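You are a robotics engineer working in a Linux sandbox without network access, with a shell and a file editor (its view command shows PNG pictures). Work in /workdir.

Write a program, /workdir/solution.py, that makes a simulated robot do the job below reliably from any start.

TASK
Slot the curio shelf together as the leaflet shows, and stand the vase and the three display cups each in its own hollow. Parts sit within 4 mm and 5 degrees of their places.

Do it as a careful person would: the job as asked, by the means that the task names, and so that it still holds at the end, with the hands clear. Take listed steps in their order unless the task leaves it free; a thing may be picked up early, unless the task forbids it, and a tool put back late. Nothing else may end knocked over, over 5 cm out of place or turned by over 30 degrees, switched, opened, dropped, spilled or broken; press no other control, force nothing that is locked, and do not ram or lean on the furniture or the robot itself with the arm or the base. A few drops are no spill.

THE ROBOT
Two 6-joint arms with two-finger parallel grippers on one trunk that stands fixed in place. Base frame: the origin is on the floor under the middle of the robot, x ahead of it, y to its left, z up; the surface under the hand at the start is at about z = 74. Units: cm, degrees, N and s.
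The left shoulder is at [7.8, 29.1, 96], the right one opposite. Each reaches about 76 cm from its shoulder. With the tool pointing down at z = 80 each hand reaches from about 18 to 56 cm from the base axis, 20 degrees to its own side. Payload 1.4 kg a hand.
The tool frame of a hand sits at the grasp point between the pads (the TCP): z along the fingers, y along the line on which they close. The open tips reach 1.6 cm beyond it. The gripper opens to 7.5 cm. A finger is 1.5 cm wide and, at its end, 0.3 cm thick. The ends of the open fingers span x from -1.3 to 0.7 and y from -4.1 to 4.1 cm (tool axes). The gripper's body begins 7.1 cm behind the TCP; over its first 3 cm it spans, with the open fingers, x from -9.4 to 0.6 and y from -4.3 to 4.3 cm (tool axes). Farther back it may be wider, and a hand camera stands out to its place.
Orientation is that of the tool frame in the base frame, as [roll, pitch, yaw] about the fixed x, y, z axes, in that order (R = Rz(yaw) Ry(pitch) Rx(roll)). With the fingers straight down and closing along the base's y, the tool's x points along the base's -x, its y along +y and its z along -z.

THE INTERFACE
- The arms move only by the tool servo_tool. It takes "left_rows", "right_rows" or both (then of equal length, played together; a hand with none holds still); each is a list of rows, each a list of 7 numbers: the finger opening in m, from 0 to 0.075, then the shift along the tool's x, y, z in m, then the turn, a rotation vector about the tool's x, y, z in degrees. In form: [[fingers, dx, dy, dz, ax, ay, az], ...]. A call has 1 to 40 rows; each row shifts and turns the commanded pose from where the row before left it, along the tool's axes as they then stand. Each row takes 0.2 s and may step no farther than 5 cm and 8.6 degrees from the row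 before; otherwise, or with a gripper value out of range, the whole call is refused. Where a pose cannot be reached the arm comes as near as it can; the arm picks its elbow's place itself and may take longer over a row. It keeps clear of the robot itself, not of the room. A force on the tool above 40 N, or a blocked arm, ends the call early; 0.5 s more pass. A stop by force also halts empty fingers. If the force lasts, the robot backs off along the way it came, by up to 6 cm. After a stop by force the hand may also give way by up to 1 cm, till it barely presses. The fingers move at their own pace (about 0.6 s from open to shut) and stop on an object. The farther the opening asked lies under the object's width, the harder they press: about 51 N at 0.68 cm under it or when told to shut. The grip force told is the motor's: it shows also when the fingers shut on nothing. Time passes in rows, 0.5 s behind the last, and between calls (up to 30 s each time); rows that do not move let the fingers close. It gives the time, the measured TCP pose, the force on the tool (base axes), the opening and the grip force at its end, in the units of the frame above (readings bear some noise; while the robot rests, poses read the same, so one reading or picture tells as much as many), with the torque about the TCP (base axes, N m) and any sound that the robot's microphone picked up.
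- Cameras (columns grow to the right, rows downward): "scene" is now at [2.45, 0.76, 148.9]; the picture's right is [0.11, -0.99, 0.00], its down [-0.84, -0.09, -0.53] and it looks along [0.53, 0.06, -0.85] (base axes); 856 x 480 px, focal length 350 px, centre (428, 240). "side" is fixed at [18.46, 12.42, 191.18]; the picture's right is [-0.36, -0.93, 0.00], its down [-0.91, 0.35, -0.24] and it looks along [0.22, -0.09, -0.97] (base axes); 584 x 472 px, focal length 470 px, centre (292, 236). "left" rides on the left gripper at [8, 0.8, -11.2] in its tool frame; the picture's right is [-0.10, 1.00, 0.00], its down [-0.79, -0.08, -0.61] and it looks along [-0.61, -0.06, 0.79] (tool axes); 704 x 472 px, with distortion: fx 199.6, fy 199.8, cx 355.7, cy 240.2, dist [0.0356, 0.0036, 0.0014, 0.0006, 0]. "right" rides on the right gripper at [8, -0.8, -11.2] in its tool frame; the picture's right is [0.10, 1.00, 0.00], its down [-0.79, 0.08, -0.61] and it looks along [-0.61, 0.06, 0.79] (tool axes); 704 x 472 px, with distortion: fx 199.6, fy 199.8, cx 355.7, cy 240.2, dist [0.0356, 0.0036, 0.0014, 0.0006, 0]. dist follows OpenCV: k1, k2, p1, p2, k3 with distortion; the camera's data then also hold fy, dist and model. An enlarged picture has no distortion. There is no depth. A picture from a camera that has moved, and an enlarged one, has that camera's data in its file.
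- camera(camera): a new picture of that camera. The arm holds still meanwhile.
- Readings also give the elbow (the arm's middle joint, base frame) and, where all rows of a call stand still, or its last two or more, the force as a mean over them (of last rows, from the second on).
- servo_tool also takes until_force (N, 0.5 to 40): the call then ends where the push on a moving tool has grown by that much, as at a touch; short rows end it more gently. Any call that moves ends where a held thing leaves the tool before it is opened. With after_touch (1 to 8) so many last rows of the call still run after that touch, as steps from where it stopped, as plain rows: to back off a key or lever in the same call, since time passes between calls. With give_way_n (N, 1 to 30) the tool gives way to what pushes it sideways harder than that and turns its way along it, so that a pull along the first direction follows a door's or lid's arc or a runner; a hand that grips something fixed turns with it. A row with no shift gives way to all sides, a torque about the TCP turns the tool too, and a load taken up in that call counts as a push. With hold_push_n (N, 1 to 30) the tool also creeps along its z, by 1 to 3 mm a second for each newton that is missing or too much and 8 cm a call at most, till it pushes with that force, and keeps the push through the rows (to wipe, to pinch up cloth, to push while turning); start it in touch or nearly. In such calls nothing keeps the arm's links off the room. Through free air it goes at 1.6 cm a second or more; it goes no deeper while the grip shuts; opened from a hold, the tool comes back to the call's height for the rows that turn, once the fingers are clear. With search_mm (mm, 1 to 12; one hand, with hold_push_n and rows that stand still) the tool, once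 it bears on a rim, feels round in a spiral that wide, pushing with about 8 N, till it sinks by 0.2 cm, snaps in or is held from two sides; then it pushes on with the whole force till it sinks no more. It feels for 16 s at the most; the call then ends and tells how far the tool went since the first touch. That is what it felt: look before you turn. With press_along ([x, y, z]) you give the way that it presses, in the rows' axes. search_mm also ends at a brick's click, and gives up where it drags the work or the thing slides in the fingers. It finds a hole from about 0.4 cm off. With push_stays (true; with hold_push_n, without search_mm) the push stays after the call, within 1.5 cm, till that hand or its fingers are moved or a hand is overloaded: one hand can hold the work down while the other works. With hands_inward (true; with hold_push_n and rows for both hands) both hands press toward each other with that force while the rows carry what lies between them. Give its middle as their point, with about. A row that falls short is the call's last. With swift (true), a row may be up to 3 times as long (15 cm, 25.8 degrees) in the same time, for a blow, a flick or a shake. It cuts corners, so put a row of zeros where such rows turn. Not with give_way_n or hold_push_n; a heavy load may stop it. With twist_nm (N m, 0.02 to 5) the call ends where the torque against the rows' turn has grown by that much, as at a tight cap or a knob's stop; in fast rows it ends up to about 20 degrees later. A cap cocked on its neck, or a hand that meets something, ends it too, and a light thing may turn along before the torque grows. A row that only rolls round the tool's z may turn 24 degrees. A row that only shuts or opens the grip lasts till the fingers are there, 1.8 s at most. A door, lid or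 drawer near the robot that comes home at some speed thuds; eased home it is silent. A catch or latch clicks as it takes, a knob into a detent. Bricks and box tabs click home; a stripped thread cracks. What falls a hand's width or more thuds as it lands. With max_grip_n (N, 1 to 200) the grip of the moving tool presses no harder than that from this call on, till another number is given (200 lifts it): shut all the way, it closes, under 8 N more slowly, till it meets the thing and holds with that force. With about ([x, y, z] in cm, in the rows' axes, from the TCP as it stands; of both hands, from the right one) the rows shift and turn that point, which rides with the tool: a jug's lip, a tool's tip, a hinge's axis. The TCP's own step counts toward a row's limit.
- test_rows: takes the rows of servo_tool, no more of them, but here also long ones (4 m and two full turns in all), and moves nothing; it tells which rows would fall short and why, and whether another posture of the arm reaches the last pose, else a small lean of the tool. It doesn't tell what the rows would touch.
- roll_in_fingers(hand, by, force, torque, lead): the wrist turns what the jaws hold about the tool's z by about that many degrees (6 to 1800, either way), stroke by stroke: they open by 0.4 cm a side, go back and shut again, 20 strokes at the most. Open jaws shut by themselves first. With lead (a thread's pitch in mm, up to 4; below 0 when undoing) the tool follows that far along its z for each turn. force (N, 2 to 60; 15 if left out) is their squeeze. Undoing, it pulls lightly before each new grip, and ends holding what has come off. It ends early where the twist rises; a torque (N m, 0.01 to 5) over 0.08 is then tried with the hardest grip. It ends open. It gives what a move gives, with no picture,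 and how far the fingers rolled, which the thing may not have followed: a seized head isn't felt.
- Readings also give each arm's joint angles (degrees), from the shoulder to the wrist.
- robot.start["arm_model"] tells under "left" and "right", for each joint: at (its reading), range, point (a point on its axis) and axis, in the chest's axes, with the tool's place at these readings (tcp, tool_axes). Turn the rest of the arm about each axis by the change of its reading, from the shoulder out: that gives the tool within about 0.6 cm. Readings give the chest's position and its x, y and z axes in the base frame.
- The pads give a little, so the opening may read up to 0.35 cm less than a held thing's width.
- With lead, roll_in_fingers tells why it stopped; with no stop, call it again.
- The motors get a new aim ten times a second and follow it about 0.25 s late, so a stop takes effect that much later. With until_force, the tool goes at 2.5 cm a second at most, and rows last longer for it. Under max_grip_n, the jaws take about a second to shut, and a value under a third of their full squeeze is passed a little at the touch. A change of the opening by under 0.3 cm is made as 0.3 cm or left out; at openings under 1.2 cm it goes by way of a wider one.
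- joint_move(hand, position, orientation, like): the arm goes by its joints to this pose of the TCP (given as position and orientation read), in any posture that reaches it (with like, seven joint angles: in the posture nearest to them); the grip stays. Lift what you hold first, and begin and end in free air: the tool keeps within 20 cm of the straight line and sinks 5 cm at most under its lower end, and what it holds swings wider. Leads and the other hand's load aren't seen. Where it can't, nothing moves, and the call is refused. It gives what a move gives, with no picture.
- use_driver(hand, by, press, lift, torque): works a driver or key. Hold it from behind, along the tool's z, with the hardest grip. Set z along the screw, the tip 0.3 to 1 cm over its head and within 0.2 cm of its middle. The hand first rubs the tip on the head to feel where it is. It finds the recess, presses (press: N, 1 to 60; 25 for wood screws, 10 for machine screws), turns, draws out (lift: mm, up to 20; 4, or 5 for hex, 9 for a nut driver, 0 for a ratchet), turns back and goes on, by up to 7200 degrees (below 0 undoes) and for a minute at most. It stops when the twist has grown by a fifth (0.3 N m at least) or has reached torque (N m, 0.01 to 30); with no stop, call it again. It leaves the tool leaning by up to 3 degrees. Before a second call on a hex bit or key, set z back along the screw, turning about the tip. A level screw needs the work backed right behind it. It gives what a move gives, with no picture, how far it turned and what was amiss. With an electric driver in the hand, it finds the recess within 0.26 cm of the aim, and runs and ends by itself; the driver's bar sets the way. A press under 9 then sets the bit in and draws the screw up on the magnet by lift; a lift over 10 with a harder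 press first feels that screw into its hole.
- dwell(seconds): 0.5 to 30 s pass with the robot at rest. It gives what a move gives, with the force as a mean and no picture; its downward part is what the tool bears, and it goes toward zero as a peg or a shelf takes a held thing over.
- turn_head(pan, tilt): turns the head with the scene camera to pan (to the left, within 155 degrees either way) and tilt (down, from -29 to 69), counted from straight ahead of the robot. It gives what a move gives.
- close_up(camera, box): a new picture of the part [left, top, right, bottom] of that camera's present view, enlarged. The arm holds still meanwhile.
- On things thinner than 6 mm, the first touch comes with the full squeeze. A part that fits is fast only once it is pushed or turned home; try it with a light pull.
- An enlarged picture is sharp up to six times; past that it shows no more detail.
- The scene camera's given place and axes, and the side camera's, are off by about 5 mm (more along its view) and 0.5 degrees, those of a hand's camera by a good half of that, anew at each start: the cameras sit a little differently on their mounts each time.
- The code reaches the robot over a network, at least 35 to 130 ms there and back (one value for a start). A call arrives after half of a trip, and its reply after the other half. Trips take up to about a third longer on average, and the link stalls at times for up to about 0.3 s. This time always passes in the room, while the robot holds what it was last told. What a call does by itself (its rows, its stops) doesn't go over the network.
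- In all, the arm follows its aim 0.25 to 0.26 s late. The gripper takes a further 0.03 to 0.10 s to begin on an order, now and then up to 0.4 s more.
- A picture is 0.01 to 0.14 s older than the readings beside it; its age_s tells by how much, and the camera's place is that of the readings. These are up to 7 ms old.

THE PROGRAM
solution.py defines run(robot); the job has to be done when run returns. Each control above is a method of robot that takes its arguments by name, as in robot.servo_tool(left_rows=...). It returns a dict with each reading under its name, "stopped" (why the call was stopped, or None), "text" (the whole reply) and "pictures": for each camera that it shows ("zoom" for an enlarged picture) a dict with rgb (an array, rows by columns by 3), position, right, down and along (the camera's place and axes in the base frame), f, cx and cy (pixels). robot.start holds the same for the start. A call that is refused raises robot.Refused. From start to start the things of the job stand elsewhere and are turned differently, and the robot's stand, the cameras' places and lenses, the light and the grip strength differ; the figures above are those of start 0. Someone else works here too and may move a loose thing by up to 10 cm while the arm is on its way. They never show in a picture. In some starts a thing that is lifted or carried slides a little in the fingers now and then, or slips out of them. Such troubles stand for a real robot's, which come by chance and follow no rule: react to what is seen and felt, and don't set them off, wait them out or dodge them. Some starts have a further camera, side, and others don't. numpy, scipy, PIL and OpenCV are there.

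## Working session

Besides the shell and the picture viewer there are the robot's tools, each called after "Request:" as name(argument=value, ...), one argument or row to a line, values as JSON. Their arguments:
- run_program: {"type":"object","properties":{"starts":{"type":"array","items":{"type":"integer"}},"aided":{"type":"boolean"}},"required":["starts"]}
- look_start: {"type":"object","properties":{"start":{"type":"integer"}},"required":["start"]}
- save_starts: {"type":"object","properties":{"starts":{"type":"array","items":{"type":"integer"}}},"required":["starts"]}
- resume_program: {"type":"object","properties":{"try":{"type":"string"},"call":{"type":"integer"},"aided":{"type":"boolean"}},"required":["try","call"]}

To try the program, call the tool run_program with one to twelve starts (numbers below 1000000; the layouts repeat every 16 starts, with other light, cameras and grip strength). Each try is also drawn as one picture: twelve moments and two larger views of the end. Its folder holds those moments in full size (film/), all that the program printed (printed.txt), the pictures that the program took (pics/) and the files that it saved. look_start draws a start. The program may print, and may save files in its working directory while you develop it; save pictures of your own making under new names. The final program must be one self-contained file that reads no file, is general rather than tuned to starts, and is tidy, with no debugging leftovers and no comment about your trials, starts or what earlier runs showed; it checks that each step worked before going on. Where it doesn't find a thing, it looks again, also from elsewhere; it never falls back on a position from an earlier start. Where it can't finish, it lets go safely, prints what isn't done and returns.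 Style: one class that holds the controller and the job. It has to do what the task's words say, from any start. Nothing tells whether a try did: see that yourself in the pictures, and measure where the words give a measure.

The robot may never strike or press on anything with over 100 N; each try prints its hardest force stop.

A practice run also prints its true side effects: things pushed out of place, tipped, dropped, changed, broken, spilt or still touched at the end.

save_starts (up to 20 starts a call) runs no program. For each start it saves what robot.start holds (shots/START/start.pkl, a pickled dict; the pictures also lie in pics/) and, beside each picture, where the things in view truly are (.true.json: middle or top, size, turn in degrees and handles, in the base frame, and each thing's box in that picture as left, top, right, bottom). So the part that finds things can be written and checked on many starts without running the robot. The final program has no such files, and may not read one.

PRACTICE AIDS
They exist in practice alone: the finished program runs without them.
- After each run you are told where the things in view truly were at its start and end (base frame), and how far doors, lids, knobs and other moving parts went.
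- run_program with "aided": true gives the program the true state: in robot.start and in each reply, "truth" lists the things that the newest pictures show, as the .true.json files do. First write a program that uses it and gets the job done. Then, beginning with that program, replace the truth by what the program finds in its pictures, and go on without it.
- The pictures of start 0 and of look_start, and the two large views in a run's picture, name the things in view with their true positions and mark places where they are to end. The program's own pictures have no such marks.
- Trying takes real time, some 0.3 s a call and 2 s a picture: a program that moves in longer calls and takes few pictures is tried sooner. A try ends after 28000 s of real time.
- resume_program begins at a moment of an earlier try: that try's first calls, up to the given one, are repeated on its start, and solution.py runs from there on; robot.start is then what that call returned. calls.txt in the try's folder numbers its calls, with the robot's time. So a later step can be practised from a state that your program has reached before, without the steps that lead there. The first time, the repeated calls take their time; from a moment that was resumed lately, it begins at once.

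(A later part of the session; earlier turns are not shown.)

```bash
cd /workdir && sed -n 520,1030p job.py
```

```text
    return BALL_CENTRES + np.multiply.outer(opening, BALL_SIDES * Y / 2)


def hand_solids(opening):
    return HAND_SOLIDS + [s for side, finger in FINGER_SOLIDS.items()
                          for s in placed(shift(y=side * opening / 2), finger)]


def grips(turns, points, yaws, tilts, beyond, width, opening, cost=0.0):
    """Grips from above on the part turned in these ways, with the fingertips reaching
    `beyond` each point. A positive tilt lowers the side of the hand that has the camera."""
    found = []
    for turned, point, yaw, tilt in product(turns, points, yaws, tilts):
        corner = 0 if beyond else 0.8 * abs(np.sin(tilt * DEGREE))
        pose = (turned @ shift(*(point + corner * Z)) @ turn(Z, yaw) @ turn(Y, 180 - tilt)
                @ shift(0.1 + 0.2 * beyond, 0, beyond - FINGERTIP))
        found.append(SimpleNamespace(pose=pose, width=width, opening=opening, cost=(
            cost + ((tilt - 12) / 50) ** 2 + (point[0] / 9) ** 2)))
    return found


def regripped(grip, pose):
    return SimpleNamespace(**{**vars(grip), "pose": pose})


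def grips_for(name):
    """The grips in which a hand can hold a part, as tool poses in the part's frame.

    A board is held across its width, by its faces, or by the wall between a slot and its end;
    an upright by its faces from an end, across its width, or by its faces from a side."""
    length, _, top = SHAPES[name].half
    flat = range(-35, 41, 10)
    if name in BOARDS:
        wall = 1.85 if name == "short board" else 1.35
        return (grips([SAME], [(x, 0, -0.4) for x in (-4, -2, 0, 2, 4)], (0, 180), flat, 0,
                      5.8, WIDE_OPEN)
                + grips(turn(X, [90, -90]), [(x, 0, 1.6) for x in (-2.5, 0, 2.5)], (0, 180),
                        range(-30, 46, 15), 1.3, THICKNESS, 3.6)
                + grips([SAME, HALF_TURN], [(length - wall / 2, 0, -0.3)], (90, 270),
                        range(5, 46, 10), 0, wall, wall + 0.9, cost=2))
    if name in UPRIGHTS:
        turns = symmetries(name)
        return (grips(turns, [(0, 0, top - 2.3)], (90,), range(-30, 81, 10), 1.2, THICKNESS, 3.6)
                + grips(turns @ turn(Y, 90), [(x, 0, -0.4) for x in (2.6 - top, 0, top - 2.6)],
                        (0,), flat, 0, 5.8, WIDE_OPEN, cost=1)
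                + grips(turns @ turn(X, 90), [(0, y, 1.6) for y in (4 - top, 0, top - 4)], (90,),
                        (-20, 0, 20, 40), 1.3, THICKNESS, 3.6, cost=4))
    if name == "vase":
        mouth, belly = (0, 0, top - 0.3), (0, 0, -0.7)
        return (grips([SAME], [mouth], range(0, 360, 10), range(-20, 81, 10), 0.9, 2.6, 5)
                + grips([SAME], [belly], range(0, 360, 30), (-110, -90, -70, 90, 110), 1, 4.9, 7,
                        cost=2))
    return grips([SAME], [(0, 0, top - 0.2)], range(0, 360, 20), range(-20, 79, 7), 1.2, 5.1, 7)


def clashes(givers, takers):
    """For each pair of grips on one part, the cost of the two hands' nearness."""
    def gaps(holders, others):
        ways = np.array([g.pose for g in others])[:, None] @ shift(z=[0, -2.5, -5])
        balls = carry(ways, hand_balls([[g.opening] for g in others]))
        hands = [placed(g.pose, hand_solids(g.opening) + CAMERA_SOLIDS) for g in holders]
        return np.array([(clearance(balls, hand, 6) - BALL_RADII.T).min((1, 2)) for hand in hands])

    gap = np.minimum(gaps(givers, takers), gaps(takers, givers).T)
    return np.where(gap > 0.9, 2 * np.maximum(1 - gap / 3, 0), np.inf)


GRIPS = {name: grips_for(name) for name in BOARDS + UPRIGHTS + VESSELS}
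# The shut fingers set in a board's hollow, and an empty hand pointed at a spot from afar.
HOOKS = {name: grips(turn(X, [-25, 0, 25]), [(SHAPES[name].hollow[0], 0, 0.6 - HOLLOW_DEPTH)],
                     range(0, 360, 30), (-20, 0, 20, 40), 0, 0, 0) for name in BOARDS}
WATCHES = [grip for distance in (15, 22, 32) for grip in grips(
    [SAME], [np.zeros(3)], range(0, 360, 15), (20, 35, 50, 65), -distance, WIDE_OPEN, WIDE_OPEN)]


# ---------------------------------------------------------------------------- pictures

CAMERA_MOUNTS = {
    side: frame(np.array([[-0.0975 * s, 0.9952, 0], [-0.787, -0.077 * s, -0.612],
                          [-0.609, -0.0597 * s, 0.791]]).T, [8, 0.8 * s, -11.2])
    for side, s in SIDES.items()}
DIRECTIONS = 12


def picture_pose(picture):
    return frame(np.c_[picture["right"], picture["down"], picture["along"]], picture["position"])


def make_view(camera, picture):
    """A picture without distortion, with its gradients relative to the local brightness."""
    smooth = cv2.GaussianBlur(picture["rgb"].astype(np.float32), (0, 0), 1.0)
    gain = 1 / (cv2.blur(smooth.mean(2), (7, 7)) + 25)[..., None]
    return SimpleNamespace(
        camera=camera, rgb=picture["rgb"], f=picture["f"], size=np.array(smooth.shape[1::-1]),
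        centre=np.array([picture["cx"], picture["cy"]]) - 0.5, edge_maps=None,
        gx=cv2.Sobel(smooth, -1, 1, 0, scale=1 / 8) * gain,
        gy=cv2.Sobel(smooth, -1, 0, 1, scale=1 / 8) * gain)


def pixels(view, points):
    return view.centre + view.f * points[..., :2] / np.maximum(points[..., 2:], 1e-3)


def lookup(image, spots):
    """The image's values at these pixels; beyond its border those at the border."""
    columns = np.clip(spots[..., 0] + 0.5, 0, image.shape[1] - 1).astype(int)
    rows = np.clip(spots[..., 1] + 0.5, 0, image.shape[0] - 1).astype(int)
    return image[rows, columns]


def tints(rgb):
    """Each pixel's redness, blueness and lightness."""
    smooth = cv2.GaussianBlur(rgb.astype(np.float32), (0, 0), 2)
    red, green, blue = np.moveaxis(np.log(smooth + 5), -1, 0)
    return np.dstack([red - green, blue - (red + green) / 2, (red + green + blue) / 3])


def likeness(tint, colour):
    mean, deviation = np.float32(COLOURS[colour])
    return np.exp(-0.5 * (((tint - mean) / deviation) ** 2).sum(-1))


def outline(shape, eye, focal):
    """Points and directions of the shape's edges that face an eye, all in the shape's frame."""
    if shape.edges is None:
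        grid = shape.surface
        facing = dot(eye - grid[..., :3], grid[..., 3:])
        found = []
        for a, b in ((np.s_[:-1], np.s_[1:]), (np.s_[:, :-1], np.s_[:, 1:])):
            flips = facing[a] * facing[b] < 0
            share = (facing[a][flips] / (facing[a][flips] - facing[b][flips]))[:, None]
            found.append(grid[a][flips] * (1 - share) + grid[b][flips] * share)
        points, normals = np.hsplit(np.vstack(found), 2)
        return points, unit(np.cross(normals, eye - points))
    edges = shape.edges
    rays = eye - edges[:, :3]
    first, second = dot(edges[:, 6:9], rays), dot(edges[:, 9:12], rays)
    narrower = np.minimum(first * edges[:, 12], second * edges[:, 13]) * focal / dot(rays, rays)
    shown = ((first > 0) != (second > 0)) | ((first > 0) & (narrower > 3))
    return edges[shown, :3], edges[shown, 3:6]


def image_normals(view, pose, points, directions):
    """The pixels of edge points and the edges' normals there; pose leads to the camera."""
    spots = pixels(view, carry(pose, points))
    way = unit(pixels(view, carry(pose, points + 0.01 * directions)) - spots)
    return spots, way[:, ::-1] * [-1, 1]


def edge_candidates(view, spots, normals, reach):
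    """The four strongest parallel edges within reach of each spot: offsets and weights."""
    steps = np.arange(-reach - 1, reach + 2, dtype=np.float32)
    gx = gy = 0
    for aside in (-2, 0, 2):
        starts = spots + aside * normals[:, ::-1] * [1, -1]
        where = (starts[:, None] + steps[:, None] * normals[:, None]).astype(np.float32)
        gx = gx + cv2.remap(view.gx, where, None, cv2.INTER_LINEAR) / 3
        gy = gy + cv2.remap(view.gy, where, None, cv2.INTER_LINEAR) / 3
    nx, ny = normals.T[..., None, None]
    across, along = norm(gx * nx + gy * ny, axis=2), norm(gx * ny - gy * nx, axis=2)
    before, here, after = across[:, :-2], across[:, 1:-1], across[:, 2:]
    strength = np.where((here > before) & (here >= after), here - 2 * along[:, 1:-1], 0)
    vertex = 0.5 * (before - after) / np.minimum(before - 2 * here + after, -1e-9)
    best = np.argsort(-strength, axis=1)[:, :4]
    return (np.take_along_axis(steps[1:-1] + np.clip(vertex, -0.5, 0.5), best, 1),
            np.take_along_axis(np.clip((strength - 0.012) / 0.04, 0, 1), best, 1))


def edge_maps(view):
    """For each direction, every pixel's distance to an edge that runs that way."""
    if view.edge_maps is None:
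        xx, xy, yy = [cv2.GaussianBlur(dot(a, b), (0, 0), 0.8) for a, b in
                      ((view.gx, view.gx), (view.gx, view.gy), (view.gy, view.gy))]
        size, angle = 4000 * np.sqrt(np.hypot(xx - yy, 2 * xy)), np.arctan2(2 * xy, xx - yy) / 2
        found = cv2.Canny((size * np.cos(angle)).astype(np.int16),
                          (size * np.sin(angle)).astype(np.int16), 80, 140, L2gradient=True) > 0
        masks = [found & (np.cos(2 * (angle - k * np.pi / DIRECTIONS)) > np.cos(32 * DEGREE))
                 for k in range(DIRECTIONS)]
        view.edge_maps = np.stack([cv2.distanceTransform(np.uint8(~mask), cv2.DIST_L2, 3)
                                   for mask in masks])
    return view.edge_maps


def evolve(trials, score, rng):
    """Improves the best of these trials by ever smaller random steps; the best comes first."""
    trials = trials[np.argsort(-score(trials, 0))[:24]]
    for age in range(7):
        steps = rng.normal(size=(len(trials), 800 // len(trials), 6))
        brood = trials[:, None] + 0.4 * 0.68 ** age * steps
        brood[:, 0] = trials
        scores = score(brood, age)
        best = np.argsort(-scores.max(1))[:max(4, int(0.7 * len(trials)))]
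        trials = brood[best, scores.argmax(1)[best]]
    return trials


def edge_search(view, pose, points, directions, covariance, rng):
    """A random search for the motions (pose @ motion) that lay the edges best on the picture."""
    maps, scale = edge_maps(view), np.linalg.cholesky(covariance)
    spots, normals = image_normals(view, pose, points, directions)
    bins = np.round(np.arctan2(normals[:, 1], normals[:, 0]) / np.pi * DIRECTIONS).astype(int)

    def moved(trials):
        return pixels(view, carry(pose @ twist(trials @ scale.T), points))

    def score(trials, age):
        u, v = np.moveaxis(np.clip(moved(trials) + 0.5, 0, view.size - 1).astype(int), -1, 0)
        tolerance = max(1.5, first_tolerance * 0.75 ** age)
        agreement = 1 / (1 + (maps[bins % DIRECTIONS, v, u] / tolerance) ** 2)
        return np.average(agreement, -1, norm(directions, axis=1)) - 0.004 * dot(trials, trials)

    trials = np.vstack([np.zeros(6), rng.normal(size=(2000, 6))])
    first_tolerance = max(2.0, np.median(norm(moved(trials[:50]) - spots, axis=-1)) / 4)
    trials = evolve(trials, score, rng)
    places = moved(trials)
    distinct = [k for k in range(len(trials))
                if all(norm(places[k] - places[j], axis=1).mean() > 2 for j in range(k))]
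    return twist(trials[distinct] @ scale.T)


# ---------------------------------------------------------------------------- the job

# How far a thing may be from where the model has it, as covariances of its twist.
RESTING = spread((0.1, 0.1, 0), (0, 0, 0.3))
NUDGED = spread((0.5, 0.5, 0), (0, 0, 3))
SHIFTED = spread((1, 1, 0), (0, 0, 4))
STILL = spread((0.05, 0.05, 0), (0, 0, 0.1))
LYING = spread((0.25, 0.25, 0), (0, 0, 0.8))
SEATED = spread((0.05, 0.05, 0.03), 0.4)
UNSEATED = spread(0.4, 3)
TIPPED = spread(0.5, (8, 8, 4))
ASKEW = spread((0.8, 0.8, 0.15), (5, 5, 0))
HELD = spread((0.2, 0.15, 0.2), (0.7, 1.5, 0.7))
PINCHED = spread((0.02, 0.05, 0.02), (0.4, 1.5, 0.4))
SLIPPERY = spread((0.2, 0, 0.2), 0)
SWUNG = spread((0.02, 0.25, 0.02), (1, 5, 1))
SLID = spread((0.6, 0.1, 0.6), (0.5, 6, 0.5))
HEAD_PLAY = spread(0.15, 0.12)
HAND_PLAY = spread(0.2, 0.4)
# What lies between the readings and the true hand: the joints' offsets, their sag under
# load, the arm's place on the chest, and a twist that holds near the present pose only.
BIAS_DOUBT = block_diag(np.diag(np.square([0.7, 1.2, 1.5, 2.5, 2, 2, 0, 0.01, 0.015, 0.04, 0.04, 0,
                                           0.6, 0.6, 0.6])), HAND_PLAY)

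# The share of a part's edges that a picture has to show for the part to count as found.
FOUND = 0.5
# One board can pass for another, so those that are clearly seen claim their places first.
SEARCH_ORDER = ([("leaflet", FOUND), ("plinth", FOUND)] + list(product(BOARDS, [0.7]))
                + list(product(BOARDS + ["rack"] + VESSELS + UPRIGHTS, [FOUND])))
WORK_AREA = np.array(list(product((17, 88), (-48, 62), (TABLE,))), float)
TABLE_GRID = np.stack(np.meshgrid(np.arange(12, 96.0), np.arange(-50, 70.0), TABLE,
                                  indexing="ij"), -1)[:, :, 0]
# The joint angles from which a hand's camera looks over the table.
VANTAGES = np.array([(10, 10, 68, 82, 90, -35), (45, -20, 100, 82, 90, 0),
                     (10, -20, 100, 82, 90, 35.0)])

MOST_TRIES = 7
HAND_OVER_COST = 2.0
LEAST_MEETING_COST = 1.5
# A part that costs more than this to bring is first put down near the handy spot.
DETOUR_COST = 12.0
HANDY = np.array([38, 0])
# Where a hand passes as it works: so far up, so far back along its fingers, and by how much
# the arm may fall short of that.
TAKING_LOW = [(0, 0, 0.8), (0, 2.5, 0.8), (0, 5.5, 1.5), (2, 0, 1.5), (4, 0, 2.5)]
TAKING = TAKING_LOW + [(0, 7.5, 2.5)]
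LEAVING = [(0.4, 0, 0), (0.4, 2.5, 0.5), (0.4, 5, 1.5)]
SETTING_DOWN = LEAVING + [(1, 0, 0), (3, 0, 1.2), (5, 0, 2.5)]
SLOTTING = LEAVING + [(2, 0, 0), (4, 0, 1), (6, 0, 2.5)]
# A part is aimed a little toward the robot, since one that lands on a rim skids away from it.
FIRST_LEAD = np.array([-0.1, 0])


class CurioShelfJob:
    """Keeps a model of the table in step with the cameras and builds the shelf in it.

    The model is a tree of named frames: the parts, the hands and the cameras, each with its
    `local` pose in its `parent`. `built` holds the part of each finished step, `strays` the last
    known pose of each part that got away, and `at_work` the arms that aren't parked, the latest
    first. What doesn't go as planned raises a RuntimeError, from which `work` recovers."""

    def __init__(self, robot):
        self.robot = robot
        self.reading = robot.start
        self.rng = np.random.default_rng(0)
        self.chest = frame(np.transpose(self.reading["chest axes"]), self.reading["chest position"])
        self.local, self.parent = {}, {}
        self.lenses = {side: make_view(f"{side} camera", robot.start["pictures"][side])
                       for side in SIDES}
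        self.arms = {side: self.new_arm(side) for side in SIDES}
        for side in SIDES:
            self.update_hand(side)
            self.put(f"{side} camera", CAMERA_MOUNTS[side], side)
        self.at_work = list(SIDES)
        self.room = [block((-100, -200, 0), (200, 200, TABLE))]
        self.bare = None
        self.scene_doubt = spread((0.5, 0.5, 1), 0.5)
        self.built = {}
        self.strays = {}
        self.misses, self.lead = 0, FIRST_LEAD

    # ------------------------------------------------------------------ the model

    def put(self, name, local, parent=None):
        self.local[name], self.parent[name] = local, parent

    def chain(self, name):
        return [name] + self.chain(self.parent[name]) if name else []

    def pose(self, name):
        return self.pose(self.parent[name]) @ self.local[name] if name else SAME

    def pivot(self, name):
        """The frame in which a frame's twists are told: its origin with its parent's axes."""
        return self.pose(self.parent[name]) @ shift(*self.local[name][:3, 3])

    def attach(self, name, parent):
        self.put(name, inv(self.pose(parent)) @ self.pose(name), parent)

    def forget(self, name):
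        for other in self.family(name):
            del self.local[other], self.parent[other]

    def parts(self):
        return [name for name in self.local if name in SHAPES]

    def family(self, name):
        """The part and all that stands in it or on it."""
        return [other for other in self.parts() if name in self.chain(other)]

    def cargo(self, side):
        """Points of what a hand holds, in its frame."""
        return np.vstack([NO_POINTS] + [carry(self.local[name], SHAPES[name].cloud)
                                        for name in self.family(side)])

    def solids(self, without=()):
        return [s for name in self.parts() if name not in without
                for s in placed(self.pose(name), SHAPES[name].solids)]

    def arm_solids(self, side, with_camera=True):
        hand = hand_solids(self.reading[f"{side}_width"]) + CAMERA_SOLIDS * with_camera
        links = self.links(side)
        return (placed(self.pose(side), hand) + placed(links[1], LINK_SOLIDS)
                + placed(links[3], WRIST_SOLIDS)
                + placed(links[2] @ turn(Y, -ELBOW_BEND), LINK_SOLIDS))

    def obstacles(self, side, without):
        """All that can stand in an arm's way but the other arm; the table comes first."""
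        return self.room + placed(self.stand(side), BODY_SPACE) + self.solids(without)

    def blinds(self, camera, without=()):
        """All that can stand in this camera's way."""
        return self.solids(without) + placed(self.chest, CHEST_SOLIDS) + [
            s for side in SIDES for s in self.arm_solids(side, self.parent[camera] != side)]

    # ------------------------------------------------------------------ fitting to pictures

    def visible_edges(self, view, names):
        """For each part, well spaced points and directions of the edges that the view shows."""
        camera, found = self.pose(view.camera), {}
        for name in names:
            relative = inv(camera) @ self.pose(name)
            points, directions = outline(SHAPES[name], inv(relative)[:3, 3], view.f)
            seen = carry(relative, points)
            spots = pixels(view, seen)
            within = ((spots > 4) & (spots < view.size - 5)).all(1)
            framed = np.flatnonzero(within & (seen[:, 2] > 2))
            kept = framed[np.unique((spots[framed] // 5) @ [1, 4096], return_index=True)[1]]
            found[name] = points[kept], directions[kept]
        world = [carry(self.pose(name), found[name][0]) for name in names]
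        behind = hidden(camera[:3, 3], np.vstack([NO_POINTS, *world]), self.blinds(view.camera))
        masks = np.split(~behind, np.cumsum([len(points) for points in world]))
        return {name: (found[name][0][m], found[name][1][m])
                for name, m in zip(names, masks) if m.sum() > 2}

    def moves(self, name, part, view):
        """1 if moving the frame `name` moves the part in the view, -1 if it moves the camera."""
        return (name in self.chain(part)) - (name in self.chain(view.camera))

    def subjects(self, view, names):
        """The parts that these frames move in the view; the leaflet is no landmark."""
        return [part for part in self.parts() if any(self.moves(name, part, view) for name in names)
                and (part != "leaflet" or part in names)]

    def match_edges(self, views, names, reach):
        """Where the pictures have edges near those of the parts that these frames move."""
        matches = []
        for view in views:
            edges = self.visible_edges(view, self.subjects(view, names))
            for part, (points, directions) in edges.items():
                relative = inv(self.pose(view.camera)) @ self.pose(part)
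                spots, normals = image_normals(view, relative, points, directions)
                offsets, weights = edge_candidates(view, spots, normals, reach)
                matches.append((view, part, points, norm(directions, axis=1), normals,
                                dot(spots, normals)[:, None] + offsets, weights))
        return matches

    def fit(self, views, priors, reaches=(6, 3, 2)):
        """Moves the frames in `priors`, as far as their covariances allow, till the model's
        edges lie on the pictured ones. Gives each part's count of met and of expected edge
        points, and each frame's remaining covariance."""
        names, start = list(priors), dict(self.local)
        slots = {name: slice(6 * k, 6 * k + 6) for k, name in enumerate(names)}
        firmness = block_diag(*[inv(priors[name]) for name in names])
        for reach in reaches:
            matches = self.match_edges(views, names, reach)
            for scale in np.maximum(reach * np.array([0.6, 0.45, 0.35]), 0.8):
                drift = np.concatenate([offset(start[n], self.local[n]) for n in names])
                normal, pull, hits = firmness.copy(), -firmness @ drift, {}
                for view, part, points, shares, normals, places, weights in matches:
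                    camera, world = self.pose(view.camera), carry(self.pose(part), points)
                    seen = carry(inv(camera), world)
                    misses = places - dot(pixels(view, seen), normals)[:, None]
                    met = ((weights > 0.15) & (np.abs(misses) < 1.3)).any(1)
                    hits[part] = hits.get(part, 0) + np.array([shares[met].sum(), shares.sum()])
                    weights = weights / (1 + (misses / scale) ** 2) ** 2 / (2 * scale) ** 2
                    miss = np.take_along_axis(misses, weights.argmax(1)[:, None], 1)[:, 0]
                    slope = rotate(camera, view.f / seen[:, 2:] * np.c_[
                        normals, -dot(normals, seen[:, :2]) / seen[:, 2]])
                    columns, rows = [], []
                    for name in filter(lambda n: self.moves(n, part, view), names):
                        back = inv(self.pivot(name))
                        push = self.moves(name, part, view) * rotate(back, slope)
                        rows += [push, np.cross(carry(back, world), push)]
                        columns += range(slots[name].start, slots[name].stop)
                    rows = np.hstack(rows)
                    weighted = rows.T * shares * weights.max(1)
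                    normal[np.ix_(columns, columns)] += weighted @ rows
                    pull[columns] += weighted @ miss
                for name, step in zip(names, np.linalg.solve(normal, pull).reshape(-1, 6)):
                    self.local[name] = nudged(self.local[name], step)
        covariance = inv(normal)
        return SimpleNamespace(hits=hits, covariance={
            name: covariance[slot, slot] for name, slot in slots.items()})

    @staticmethod
    def agreement(result, names=None):
        """The share of the expected edge points that a fit has met."""
        met, expected = sum((h for n, h in result.hits.items() if names is None or n in names),
                            np.zeros(2))
        return met / (expected + 10)

    def best_fit(self, views, priors, name, starts):
        """Fits from each of these local poses of one frame and keeps the outcome that meets
        the most of what the frame moves."""
        before, outcomes = dict(self.local), []
        judged = self.subjects(views[0], [name])
        for start in starts:
            self.local = {**before, name: start}
            result = self.fit(views, priors)
            outcomes.append((self.agreement(result, judged), self.local, result))
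        _, self.local, result = max(outcomes, key=lambda outcome: outcome[0])
        return result

    def guesses(self, view, name, covariance, count=2):
        """Local poses of a frame, within the covariance, at which the view's edges fit well."""
        edges = self.visible_edges(view, self.subjects(view, [name]))
        if not edges:
            return []
        relative = {p: inv(self.pivot(name)) @ self.pose(p) for p in edges}
        points = np.vstack([carry(relative[p], e[0]) for p, e in edges.items()])
        directions = np.vstack([rotate(relative[p], e[1]) for p, e in edges.items()])
        some = self.rng.permutation(len(points))[:200]
        motions = edge_search(view, inv(self.pose(view.camera)) @ self.pivot(name),
                              points[some], directions[some], covariance, self.rng)[:count]
        motions = inv(motions) if name in self.chain(view.camera) else motions
        return list(nudged(self.local[name], untwist(motions)))

    def refit(self, views, priors, name, result, doubt, lead):
        """Searches for a part within this doubt, and moves it if that beats a fit by `lead`."""
        before = self.local
        starts = [start for view in views for start in self.guesses(view, name, doubt)]
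        found = self.best_fit(views, priors, name, starts) if starts else result
        if self.agreement(found, [name]) > self.agreement(result, [name]) + lead:
            return found
        self.local = before
        return result

    # ------------------------------------------------------------------ finding things

    def zoom(self, camera, box):
        reply = self.robot.close_up(camera=camera, box=[float(v) for v in box])
        return reply["pictures"]["zoom"]

    def picture(self, camera, points, most):
        """A new view from a camera, enlarged up to `most` times around these points."""
        lens = self.lenses[camera]
        spots = np.clip(self.spots(lens, points), 0, lens.size)
        low, high = spots.min(0), spots.max(0)
        span = lens.size * np.clip(1.25 * ((high - low) / lens.size).max(), 1 / most, 1)
        corner = np.clip((low + high - span) / 2, 0, lens.size - span)
        return make_view(lens.camera, self.zoom(camera, [*corner, *(corner + span)]))

    def panorama(self):
        """The work area, put together from four enlarged pictures of the head's camera."""
        whole = self.lenses["scene"]
        corners = pixels(whole, carry(inv(self.pose("scene")), WORK_AREA))
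        low, high = np.maximum(corners.min(0), 0), np.minimum(corners.max(0), whole.size)
        gain = (1.96 * whole.size / (high - low)).min()
        span = whole.size / gain
        rgb = np.zeros((*(gain * (high - low)).astype(int)[::-1], 3), np.uint8)
        focal, centre = gain * whole.f, gain * (whole.centre + 0.5 - low)
        for corner in product(*zip(low, np.maximum(high - span, 0))):
            tile = self.zoom("scene", [*corner, *(corner + span)])
            ratio = focal / tile["f"]
            origin = centre - 0.5 - ratio * (np.array([tile["cx"], tile["cy"]]) - 0.5)
            cv2.warpAffine(tile["rgb"], np.c_[ratio * np.eye(2), origin], rgb.shape[1::-1], rgb,
                           cv2.INTER_LINEAR, cv2.BORDER_TRANSPARENT)
        return make_view("scene", {"rgb": rgb, "f": focal, "cx": centre[0], "cy": centre[1]})

    def spots(self, view, points):
```

```bash
cd /workdir && sed -n 1030,1560p job.py
```

```text
    def spots(self, view, points):
        """The pixels at which a view shows these points."""
        return pixels(view, carry(inv(self.pose(view.camera)), points))

    def table_tints(self, view):
        """The view's tints, measured against those of the bare table."""
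        tint, ground = tints(view.rgb), TABLE_GRID[18:50, 35:90].reshape(-1, 3)
        spots = self.spots(view, ground)
        bare = ((spots > 0) & (spots < view.size)).all(1) & ~hidden(
            self.pose(view.camera)[:3, 3], ground, self.blinds(view.camera))
        samples = lookup(tint, spots[bare] if bare.any() else spots)
        return tint - np.median(samples[samples[:, 2] >= np.median(samples[:, 2])], 0)

    def map_table(self, view, tint):
        """Finds the wall at the table's left edge, and the spots where the top is bare."""
        across = np.arange(30, 70, 0.25)
        strip = np.stack(np.broadcast_arrays(np.arange(30, 80.0)[:, None], across, TABLE), -1)
        lightness = np.median(lookup(tint, self.spots(view, strip))[..., 2], axis=0)
        wall = across[np.argmax(lightness[:-4] - lightness[4:]) + 2] + 0.5
        self.room[1:] = [block((-100, wall, 0), (200, wall + 50, 200))]
        bare = likeness(lookup(tint, self.spots(view, TABLE_GRID)), "table") > 0.15
        self.bare = np.uint8(bare & (TABLE_GRID[..., 1] < wall))

    def covered(self, view, without):
        """The view's pixels that known things or the robot fill."""
        camera = self.pose(view.camera)
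        grid = np.stack(np.meshgrid(*[np.arange(3, n, 6) for n in view.size]), -1)
        far = 200 * np.dstack([(grid - view.centre) / view.f, np.ones(grid.shape[:2])])
        mask = hidden(camera[:3, 3], carry(camera, far.reshape(-1, 3)),
                      self.blinds(view.camera, without))
        return cv2.resize(np.uint8(mask.reshape(grid.shape[:2])), view.size) > 0

    def colour_candidates(self, name, view, tint):
        """The resting poses on the table at which the view best has the part's colour."""
        shape, own = SHAPES[name], self.family(name)
        covered = self.covered(view, own)
        like = likeness(tint, shape.colour) + 0.5 * (name == "rack") * likeness(tint, "red wood")
        like[covered] = 0
        like[[0, -1]] = like[:, [0, -1]] = 0
        nearby = cv2.dilate(like, np.ones((21, 21)))
        like[covered] = 0.25
        found, apart, others = [], max(2.5, 0.6 * shape.half[1]), self.solids(own) + self.room[1:]
        for rest, yaws in rests(name):
            ground = TABLE_GRID.reshape(-1, 3)
            ground = ground[lookup(nearby, self.spots(view, ground + rest[:3, 3])) > 0.3]
            ground = ground[clearance(ground + rest[:3, 3], others, 3) > 2]
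            poses = np.concatenate([shift(*ground.T) @ (turn(Z, yaw) @ rest) for yaw in yaws])
            scores = np.concatenate([
                lookup(like, self.spots(view, carry(some, shape.inside))).mean(1)
                - 0.7 * lookup(like, self.spots(view, carry(some, shape.outside))).mean(1)
                for some in np.split(poses, len(yaws))])
            for _ in range(5 if name in BOARDS else 3):
                if len(scores) and scores.max() > 0.12:
                    found.append((scores.max(), poses[scores.argmax()]))
                    scores[norm(poses[:, :3, 3] - found[-1][1][:3, 3], axis=1) < apart] = 0
        return [pose for score, pose in found if score > 0.5 * max(s for s, _ in found)]

    def grounded(self, name, poses):
        """These poses of a part, raised or lowered till it touches the table, rack or plinth."""
        points = carry(poses, SHAPES[name].cloud)
        raised = clearance(points * [1, 1, 0] + (TABLE + 1) * Z, self.solids(GRIPS), 1) < 0
        return shift(z=(TABLE + 2.2 * raised - points[..., 2]).max(-1)) @ poses

    def tumbled_candidates(self, name, view, tint, last):
        """Poses near the last one, however turned, at which a part fills a patch of its colour."""
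        shape, scale = SHAPES[name], np.repeat([3, 0.8], 3)
        gain = np.minimum(3 * likeness(tint, shape.colour), 1) - 0.5
        gain[self.covered(view, [name, "rack", "plinth"])] = 0
        points = self.rng.uniform(-shape.half, shape.half, (80, 3))
        points = points[clearance(points, shape.solids) < 0]
        ray = unit((last - self.pose(view.camera))[:3, 3])

        def score(trials, _):
            poses = self.grounded(name, twist(trials * scale))
            area = np.abs(ray @ poses[..., :3, :3]) @ (1 / shape.half)
            return area * lookup(gain, self.spots(view, carry(poses, points))).mean(-1)

        trials = self.rng.normal(np.r_[last[:3, 3], 0, 0, 0], np.repeat([7, 2], 3), (20000, 6))
        return list(self.grounded(name, twist(evolve(trials / scale, score, self.rng) * scale)))

    def search(self, view, name, poses, covariance):
        """Fits a loose part from around these poses, either way round; gives the agreement.
        The plinth is found first, and so it also places the head's camera."""
        starts, priors = [], {name: NUDGED}
        if name == "plinth" and view.camera == "scene":
            priors["scene"] = self.scene_doubt
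        for pose, turned in product(poses, [SAME, HALF_TURN] if name in ONE_WAY else [SAME]):
            self.put(name, pose @ turned)
            starts += self.guesses(view, name, covariance)
        if not starts:
            return 0
        return self.agreement(self.best_fit([view], priors, name, starts), self.family(name))

    def find(self, name, view, tint, least):
        """Looks for a part on the table and adds it to the model if it agrees that well."""
        poses = self.colour_candidates(name, view, tint)
        if self.search(view, name, poses, SHIFTED) < least and poses:
            self.forget(name)

    def find_rack(self, view, tint):
        """Finds the rack with its uprights, of which the tall one may be in any seat."""
        def fill(tall_seat):
            for k, name in enumerate(UPRIGHTS, 1 + tall_seat):
                self.put(name, rack_seats(name)[k % len(UPRIGHTS)], "rack")
            return self.agreement(self.fit([view], {"rack": RESTING}, (3,)))

        poses = self.colour_candidates("rack", view, tint)
        if poses:
            self.put("rack", poses[0])
            fill(0)
            self.search(view, "rack", [p @ turn(Z, a) for p in poses for a in (0, 90)], SHIFTED)
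            if fill(max(range(len(UPRIGHTS)), key=fill)) < FOUND:
                self.forget("rack")

    def open_steps(self):
        return [step for step in range(len(STEPS)) if step not in self.built]

    def ready_steps(self):
        """The open steps whose parts have something to rest on."""
        return [step for step in self.open_steps() if set(STEPS[step][3]) <= set(self.built)]

    def seats_for(self, name):
        """The empty seats in which a part could be: the step if it is one, base and pose."""
        seats = [(step, "plinth", seat(step)) for step in self.ready_steps()
                 if name in parts_for(step) and "plinth" in self.local]
        if name in UPRIGHTS and "rack" in self.local:
            standing = [self.local[other][:2, 3] for other in self.family("rack")
                        if other not in ("rack", name)]
            seats += [(None, "rack", pose) for pose in rack_seats(name)
                      if all(norm(pose[:2, 3] - other) > 2 for other in standing)]
        return seats

    def find_stray(self, name, view, tint):
        """Looks for a lost part in the seats, on the table, and wherever it may have fallen."""
        outcomes = []

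        def keep(step, bonus):
            share = self.agreement(self.fit([view], {name: self.prior(name)}))
            outcomes.append((share + bonus, step, self.local[name], self.parent[name]))

        last = self.strays.pop(name)
        seats = self.seats_for(name)
        for step, base, pose in seats:
            self.put(name, pose, base)
            keep(step, 0.05)
        poses = self.colour_candidates(name, view, tint)
        if self.search(view, name, poses, SHIFTED):
            keep(None, 0.05)
        self.strays[name], starts = last, []
        seated = [self.pose(base) @ pose for _, base, pose in seats]
        for pose in [last] + seated + self.tumbled_candidates(name, view, tint, last):
            self.put(name, pose)
            starts += self.guesses(view, name, levered(TIPPED, (pose[2, 3] - TABLE - 1) * Z))
        self.best_fit([view], {name: UNSEATED}, name, starts or [last])
        if all(norm(offset(pose, self.pose(name))[:3]) > 0.45 for pose in seated):
            keep(None, -0.05)
        share, step, local, parent = max(outcomes, key=lambda outcome: outcome[0])
        self.put(name, local, parent)
        if share < FOUND + 0.05:
            self.forget(name)
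        elif step is not None:
            self.built[step] = name
            del self.strays[name]

    def find_missing(self, view, tint):
        """Adds to the model whatever it lacks and the view shows."""
        for name, least in SEARCH_ORDER:
            if name in self.local:
                continue
            if name in self.strays:
                self.find_stray(name, view, tint)
            elif name == "rack":
                self.find_rack(view, tint)
            elif name not in UPRIGHTS:
                self.find(name, view, tint, least)

    def loose(self):
        """The parts that lie or stand by themselves."""
        return [name for name in self.parts() if self.parent[name] is None]

    def belied(self, result, *names):
        """Whether the pictures should show enough of these parts, and don't."""
        met, expected = sum((h for n, h in result.hits.items() if n in names), np.zeros(2))
        return expected > 20 and met < 0.4 * expected

    def lose(self, name):
        """Drops a part and all on it from the model, keeping in mind where each was last."""
        self.strays.update({n: self.pose(n) for n in self.family(name) if n in GRIPS})
        self.forget(name)
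        self.built = {step: part for step, part in self.built.items() if part in self.local}

    def follow_moved(self, view, tint):
        """Finds anew the things on the table that were moved, and drops what has gone."""
        def check():
            priors = {name: self.prior(name) for name in self.parts()}
            return self.fit([view], {"scene": HEAD_PLAY, **priors})

        result = check()
        for name in self.loose():
            before, share = dict(self.local), self.agreement(result, self.family(name))
            if share < 0.65 and name not in self.strays:
                turns = range(0, 360, 90) if name == "rack" else [0]
                poses = [pose @ turn(Z, angle) for pose in self.colour_candidates(name, view, tint)
                         for angle in turns] + [self.local[name]]
                if self.search(view, name, poses, SHIFTED) < max(share + 0.15, FOUND):
                    self.local = before
        result = check()
        bearing = [self.built[k] for step in self.built for k in STEPS[step][3]]
        for name in self.parts():
            if name in GRIPS and name not in bearing and self.parent[name] not in SIDES:
                built = name in self.built.values()
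                if self.unseated(view, tint, name) if built else self.belied(result, name):
                    self.lose(name)

    def unseated(self, view, tint, name):
        """Whether a view shows a built part clearly off its seat, or gone."""
        before = dict(self.local)
        result = seated = self.fit([view], {name: SEATED})
        if self.agreement(seated) < 0.45:
            result = self.refit([view], {name: ASKEW / 9}, name, seated, ASKEW, 0)
        after, self.local = self.local, before
        if norm(offset(before[name], after[name])[:2]) > 0.55:
            gain = self.agreement(result) - self.agreement(seated)
            return gain > 0.15 or self.belied(result, name)
        samples = lookup(tint, self.spots(view, carry(self.pose(name), SHAPES[name].inside)))
        coloured = name in VESSELS and likeness(samples, SHAPES[name].colour).mean() > 0.25
        return self.belied(result, name) and not coloured

    def survey(self, view):
        """Brings the model in line with a view from the head, and places that camera better."""
        tint = self.table_tints(view)
        self.map_table(view, tint)
        known = set(self.parts())
        if known:
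            self.follow_moved(view, tint)
        for _ in range(2):
            self.find_missing(view, tint)
            lying = [name for name in self.loose() if name not in self.strays]
            priors = {"scene": self.scene_doubt, **dict.fromkeys(lying, NUDGED)}
            result = self.fit([view], priors, (4, 2, 2))
            for name in [name for name in lying if name not in known]:
                if name in ONE_WAY or self.agreement(result, self.family(name)) < 0.7:
                    self.search(view, name, [self.local[name]], SHIFTED)
        self.scene_doubt = result.covariance["scene"]
        self.map_table(view, tint)

    # ------------------------------------------------------------------ the arms

    def new_arm(self, side):
        """An arm's state: its readings, the readings aimed at, the angles commanded for that and
        the way in which each joint last turned; its grip; the poses at which it had setbacks;
        and what the pictures have told of its biases."""
        joints = np.delete(self.reading[f"{side}_joint angles"], 2)
        return SimpleNamespace(sign=SIDES[side], joints=joints, aim=joints, command=joints,
                               way=np.zeros(6), run_up=np.zeros(6), opening=WIDE_OPEN, grip=None,
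                               snags=[], bias=np.zeros(len(BIAS_DOUBT)), doubt=BIAS_DOUBT.copy())

    @staticmethod
    def joint_errors(side, joints, bias):
        """By how much the joints truly stand off these readings."""
        frames = arm_frames(SIDES[side], joints)
        centre = carry(frames[..., -1, :, :], HAND_CENTRE[None])[..., 0, :]
        levers = jacobian(SIDES[side], frames, centre)[..., 2] / DEGREE
        return bias[..., :6] + bias[..., 6:12] * levers

    def hand_model(self, side, joints, bias):
        """Where the hand truly is at these readings."""
        angles = joints + self.joint_errors(side, joints, bias)
        tool = arm_frames(SIDES[side], angles)[..., -1, :, :]
        trim = np.broadcast_to(bias[..., 15:], tool.shape[:-2] + (6,))
        return nudged(shift(*bias[..., 12:15].T) @ self.chest @ tool, trim)

    def update_hand(self, side):
        self.put(side, self.hand_model(side, self.arms[side].joints, self.arms[side].bias))

    def hand_doubt(self, side):
        """The covariance of the hand's pose, and how that pose hangs on the arm's biases."""
        arm, step = self.arms[side], 1e-4
        varied = self.hand_model(side, arm.joints, arm.bias + step * np.eye(len(arm.bias)))
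        slopes = offset(self.hand_model(side, arm.joints, arm.bias), varied).T / step
        return slopes @ arm.doubt @ slopes.T, slopes

    def learn_hand(self, side, covariance):
        """Takes the hand's pose, as just fitted to pictures, into the arm's biases."""
        arm, (expected, slopes) = self.arms[side], self.hand_doubt(side)
        gain = arm.doubt @ slopes.T @ inv(expected)
        arm.bias += gain @ offset(self.hand_model(side, arm.joints, arm.bias), self.pose(side))
        arm.bias[15:] += offset(self.hand_model(side, arm.joints, arm.bias), self.pose(side))
        arm.doubt -= gain @ (expected - covariance) @ gain.T
        arm.doubt[15:, 15:] += HAND_PLAY / 6

    def stand(self, side):
        """The frame from which the arm truly works."""
        return shift(*self.arms[side].bias[12:15]) @ self.chest

    def links(self, side):
        """The frames behind the arm's joints, as they stand."""
        arm = self.arms[side]
        return self.stand(side) @ arm_frames(arm.sign, arm.joints + arm.bias[:6])

    def true_joints(self, side, hands):
        """The true joint angles for these poses of the hand, and the reach left over."""
        bias = self.arms[side].bias
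        return arm_joints(SIDES[side], inv(self.stand(side)) @ nudged(hands, -bias[15:]),
                          LEAST_BEND + max(bias[2], 0))

    def joints_for(self, side, hands):
        """The readings at which the hand is truly at these poses, or as near as it gets."""
        joints = wanted = self.true_joints(side, hands)[0]
        for _ in range(2):
            joints = wanted - self.joint_errors(side, joints, self.arms[side].bias)
        return np.clip(joints, LOWEST + 2, HIGHEST - 2)

    def note(self, reply):
        """Takes the readings of a reply into the model."""
        self.reading = reply
        for side, arm in self.arms.items():
            arm.joints = np.delete(reply[f"{side}_joint angles"], 2)
            self.update_hand(side)

    def send(self, side, aims, rest, friction=1, **options):
        """Leads an arm through these readings, commanding ahead of them by the joints' friction.
        Tells why it stopped short, if it did."""
        arm = self.arms[side]
        commands = [arm.command]
        if side not in self.at_work:
            self.at_work.insert(0, side)
        for aim in aims:
            way = friction * np.clip(arm.way + (aim - arm.aim) / 0.1, -1, 1)
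            command = commands[-1] + aim - arm.aim + FRICTION * (way - arm.way)
            command = np.clip(command, *COMMAND_RANGE)
            step = offset(*arm_frames(arm.sign, np.array([commands[-1], command]))[:, -1])
            parts = 1 + int(max(norm(step[:3]) / 4.5, norm(step[3:]) / (8 * DEGREE)))
            commands += list(np.linspace(commands[-1], command, parts + 1)[1:])
            arm.aim, arm.way, arm.command = aim, way, command
        tools = arm_frames(arm.sign, np.array(commands + commands[-1:] * rest))[:, -1]
        steps = untwist(inv(tools[:-1]) @ tools[1:]).round(9)
        rows = np.c_[np.full(len(steps), arm.opening), steps] / np.repeat([100, DEGREE], [4, 3])
        for end in range((len(rows) - 1) % 40 + 1, len(rows) + 1, 40):
            self.note(self.robot.servo_tool(**{f"{side}_rows": rows[max(end - 40, 0):end].tolist()},
                                            **options))
            if self.reading["stopped"] or "out of reach" in self.reading["text"]:
                arm.aim, arm.command, arm.way = arm.joints, arm.joints, np.zeros(6)
                return self.reading["stopped"] or "out of reach"
        return None

    def play(self, side, aims, rest=3, trust=0.0, **options):
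        """Moves an arm through these readings; if it meets something, it goes back a little.

        This share of what the readings lag at the end is allowed for from then on."""
        arm = self.arms[side]
        trail = np.vstack([arm.aim, *aims])
        reason = self.send(side, aims, rest, **options)
        if not reason:
            arm.aim = arm.aim + trust * (arm.joints - arm.aim)
            return
        trail = trail[norm(trail - arm.joints, axis=1).argmin()::-1]
        if len(trail) > 1 and (self.holds(side) or not self.family(side)):
            places = arm_frames(arm.sign, trail)[:, -1, :3, 3]
            near = np.cumsum(norm(np.diff(places, axis=0), axis=1)) < 5
            self.send(side, paced(arm.sign, [arm.aim, *trail[1:2 + near.sum()]], 1), 2)
        raise RuntimeError(f"the {side} arm stopped: {reason}")

    def set_fingers(self, side, opening, **options):
        """Opens or shuts the fingers, a second time if a stop comes in between."""
        self.arms[side].opening = opening
        if self.send(side, [], 2, **options):
            self.play(side, [], 2, **options)

    def holds(self, side):
        return abs(self.reading[f"{side}_width"] - self.arms[side].grip.width) < 0.7

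    def follow(self, side, motions):
        """The readings that move the hand from where it is aimed, the first motion being none."""
        arm = self.arms[side]
        line = self.joints_for(side, motions @ self.hand_model(side, arm.aim, arm.bias))
        return line + arm.aim - line[0]

    def glide(self, side, way, speed=0.7, trust=1.0):
        """Shifts the hand in a straight line."""
        line = self.follow(side, shift(*np.outer(way, np.linspace(0, 1, 5))))
        self.play(side, paced(SIDES[side], line, speed), trust=trust)

    def slopes(self, side, point):
        """The twist of a point that the hand carries for one degree of each joint."""
        return jacobian(SIDES[side], self.links(side), point)

    def sink(self, side, point, depth):
        """Lowers a point without turning any joint back, which friction would make inexact."""
        arm, leeway = self.arms[side], np.r_[0.03, 0.03, 0.1, np.radians([0.5, 0.5, 0.25])]
        slopes = self.slopes(side, point) / leeway
        turns, _ = nnls(slopes.T * arm.way, np.r_[-depth * Z, 0, 0, 0] / leeway)
        self.play(side, paced(arm.sign, [arm.aim, arm.aim + turns * arm.way], 0.4))

    def joint_turns(self, side, point, twists, reluctance=CALM_ELBOW):
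        """The joints' turns for small twists about a point; reluctant joints do less of them."""
        leeway = np.r_[0.1, 0.1, 0.06, np.radians([1, 1, 0.5])]
        slopes = self.slopes(side, point) / leeway
        return twists / leeway @ slopes.T @ inv(slopes @ slopes.T + np.diag(reluctance))

    def bear_down(self, side, turns, point, force):
        """Plays small turns of the joints while a force down on a point grows, then relaxes."""
        arm, time = self.arms[side], np.linspace(0, 1, len(turns))[:, None]
        give = -self.slopes(side, point)[:, 2] / DEGREE / STIFFNESS
        give *= min(force, 8 / np.abs(give).max())
        lag = np.minimum(4 * time, 1) * (arm.joints - arm.aim)
        self.play(side, arm.aim + turns + lag + time * give)
        self.play(side, paced(arm.sign, [arm.aim, arm.joints], 2), trust=1, friction=0)

    def run_up(self, side, goal, before):
        """Readings near `before` from which every joint has some way to turn to the goal.

        They are chosen so that the fingertips and the load swing least. A joint keeps its side
        if it can, so that a second approach takes out what friction left of the first."""
        arm = self.arms[side]
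        sides = np.array(list(product((1, -1), repeat=6)))
        options = goal + sides * np.maximum(np.abs(before - goal), RUN_UP)
        points = np.vstack([FINGERTIP * Z, self.cargo(side)])
        places = carry(arm_frames(arm.sign, np.vstack([before, options]))[:, -1], points)
        swing = norm((places[1:] - places[0]) * [1, 1, 0.6], axis=-1).max(1)
        best = np.argmin(swing + 0.3 * (sides != arm.run_up).any(1)
                         + 2 * np.clip(sides * (goal - before) / RUN_UP, 0, 1).sum(1))
        arm.run_up = sides[best]
        return options[best]

    def move(self, side, hand, way):
        """Brings the hand to rest at a pose, heading this way."""
        arm = self.arms[side]
        far = np.abs(self.joints_for(side, hand) - arm.aim).max() > 12
        if far:
            arm.run_up = np.zeros(6)
            arm.bias[15:] = arm.doubt[15:] = arm.doubt[:, 15:] = 0
            arm.doubt[15:, 15:] = HAND_PLAY
        goal, before = self.joints_for(side, shift(*np.outer(way, [0, -2.5])) @ hand)
        before = self.run_up(side, goal, before)
        corners = self.path(side, before) if far else [arm.aim, before]
        run_in = before + (1 - np.linspace(1, 0, 9)[:, None] ** 2) * (goal - before)
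        self.play(side, np.vstack([paced(arm.sign, corners, 2.8), run_in]),
                  trust=1 if far else 0.75)

    def travel(self, side, joints):
        self.play(side, paced(SIDES[side], self.path(side, joints), 3), trust=1)

    def park(self, side):
        """Lifts an arm out of the way and out of the head's view."""
        if side in self.at_work:
            self.travel(side, PARKED)
            self.at_work.remove(side)

    # ------------------------------------------------------------------ planning

    def arm_balls(self, side, joints, opening):
        """The centres of balls that fill the hand, the forearm and the wrist, at true angles."""
        frames = self.stand(side) @ arm_frames(SIDES[side], joints)
        elbow, forearm_end = (frames[..., k, None, :3, 3] for k in (2, 3))
        return np.concatenate([carry(frames[..., -1, :, :], hand_balls(opening)),
                               elbow + np.linspace(0, 1, 5)[:, None] * (forearm_end - elbow),
                               carry(frames[..., 3, :, :], WRIST_BALLS)], -2)

    def strain(self, side, hands, slack=0):
        """The joint angles for hand poses, and a cost that grows toward the arm's limits."""
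        joints, spare = self.true_joints(side, hands)
        margin = np.minimum(joints - LOWEST, HIGHEST - joints).min(-1)
        cost = (np.exp((9 - np.maximum(margin, 9)) / 6) + 3 * np.exp(-np.maximum(spare, 0) / 2)
                + np.maximum(-spare, 0))
        return joints, np.where((margin > 9) & (spare + slack > 0.2), cost, np.inf)

    def awkwardness(self, side, parts, holds, obstacles, stations):
        """For each part pose and grip, the cost of working there; endless where the arm can't."""
        hands = parts[:, None] @ [g.pose for g in holds]
        up, back, slack = np.transpose(stations)
        joints, costs = self.strain(side, shift(z=up) @ hands[:, :, None] @ shift(z=-back), slack)
        costs = costs.max(-1)
        apart = [offset(snag, hands) / np.repeat([15, 15 * DEGREE], 3)
                 for snag in self.arms[side].snags]
        costs += 1.5 * sum(np.exp(-dot(step, step)) for step in apart) ** 2
        reached = np.nonzero(np.isfinite(costs))
        openings = np.array([[g.opening] for g in holds])[reached[1]]
        balls = self.arm_balls(side, joints[reached], openings)
        gaps = clearance(balls, obstacles, 7.5) - ARM_RADII
        crowding = (np.maximum(1 - gaps.min(1) / ARM_MARGINS, 0) ** 2).sum(1)
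        costs[reached] += np.where((gaps / ARM_MARGINS).min((1, 2)) > 0.15, crowding, np.inf)
        return costs

    def taking_costs(self, name, holds, extra=()):
        """For each hand, the cost of taking a part where it lies by each of these grips."""
        stations, costs = TAKING_LOW if name in BOARDS else TAKING, {}
        for side in SIDES:
            obstacles = self.obstacles(side, [name]) + list(extra)
            reaching = self.awkwardness(side, self.pose(name)[None], holds, obstacles, stations)[0]
            costs[side] = reaching + [g.cost for g in holds]
        return costs

    def easiest(self, name, holds, extra=()):
        """The hand and the grip among these that get at a part best, if any does."""
        costs = self.taking_costs(name, holds, extra)
        side = min(SIDES, key=lambda side: costs[side].min())
        return (side, holds[costs[side].argmin()]) if np.isfinite(costs[side].min()) else None

    def gets_blocked(self, name, solids):
        """Whether these solids, once there, would keep the hands from a part."""
        return self.easiest(name, GRIPS[name]) and not self.easiest(name, GRIPS[name], solids)

    def headroom(self, side, name, grip):
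        """From how high over its way a hand can take a first look at a part that it is to take."""
        part, obstacles = self.pose(name)[None], self.obstacles(side, [name])
        for up in [] if self.parent[name] in SIDES else [5, 2.5]:
            stations = [(up, 4.5, 3), (up, 7.5, 4)]
            if np.isfinite(self.awkwardness(side, part, [grip], obstacles, stations)):
                return up
        return 0

    def placing_costs(self, side, name, poses, holds, slotted):
        """For each of these poses of a part and each grip, the cost of putting it there."""
        return self.awkwardness(side, poses, holds, self.obstacles(side, [name]),
                                SLOTTING if slotted and name not in VESSELS else SETTING_DOWN)

    def present_grip(self, name):
        """The grip in which a hand holds a part, as last seen. A vessel is let lean a little
        where that keeps the hand's camera higher than its foot."""
        pose, foot = inv(self.local[name]), shift(*feet(name)[0])
        if name in VESSELS:
            camera = carry(inv(foot) @ pose, BALL_CENTRES[-1])[0, 2] - BALL_RADII[-1, 0]
            pose = foot @ turn(pose[:3, 1], np.clip(4.4 * (1 - camera), 0, 10)) @ inv(foot) @ pose
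        return regripped(self.arms[self.parent[name]].grip, pose)

    def watching_pose(self, side, name):
        """Where a free hand best sees the other one's part, across that one's line of sight."""
        spot = shift(*carry(self.pose(name), feet(name)).mean(0))
        obstacles = padded(self.obstacles(side, ()) + self.arm_solids(OTHER[side]), 4)
        costs = self.awkwardness(side, spot[None], WATCHES, obstacles, [(0, 0, 0), (0, 3, 0)])[0]
```

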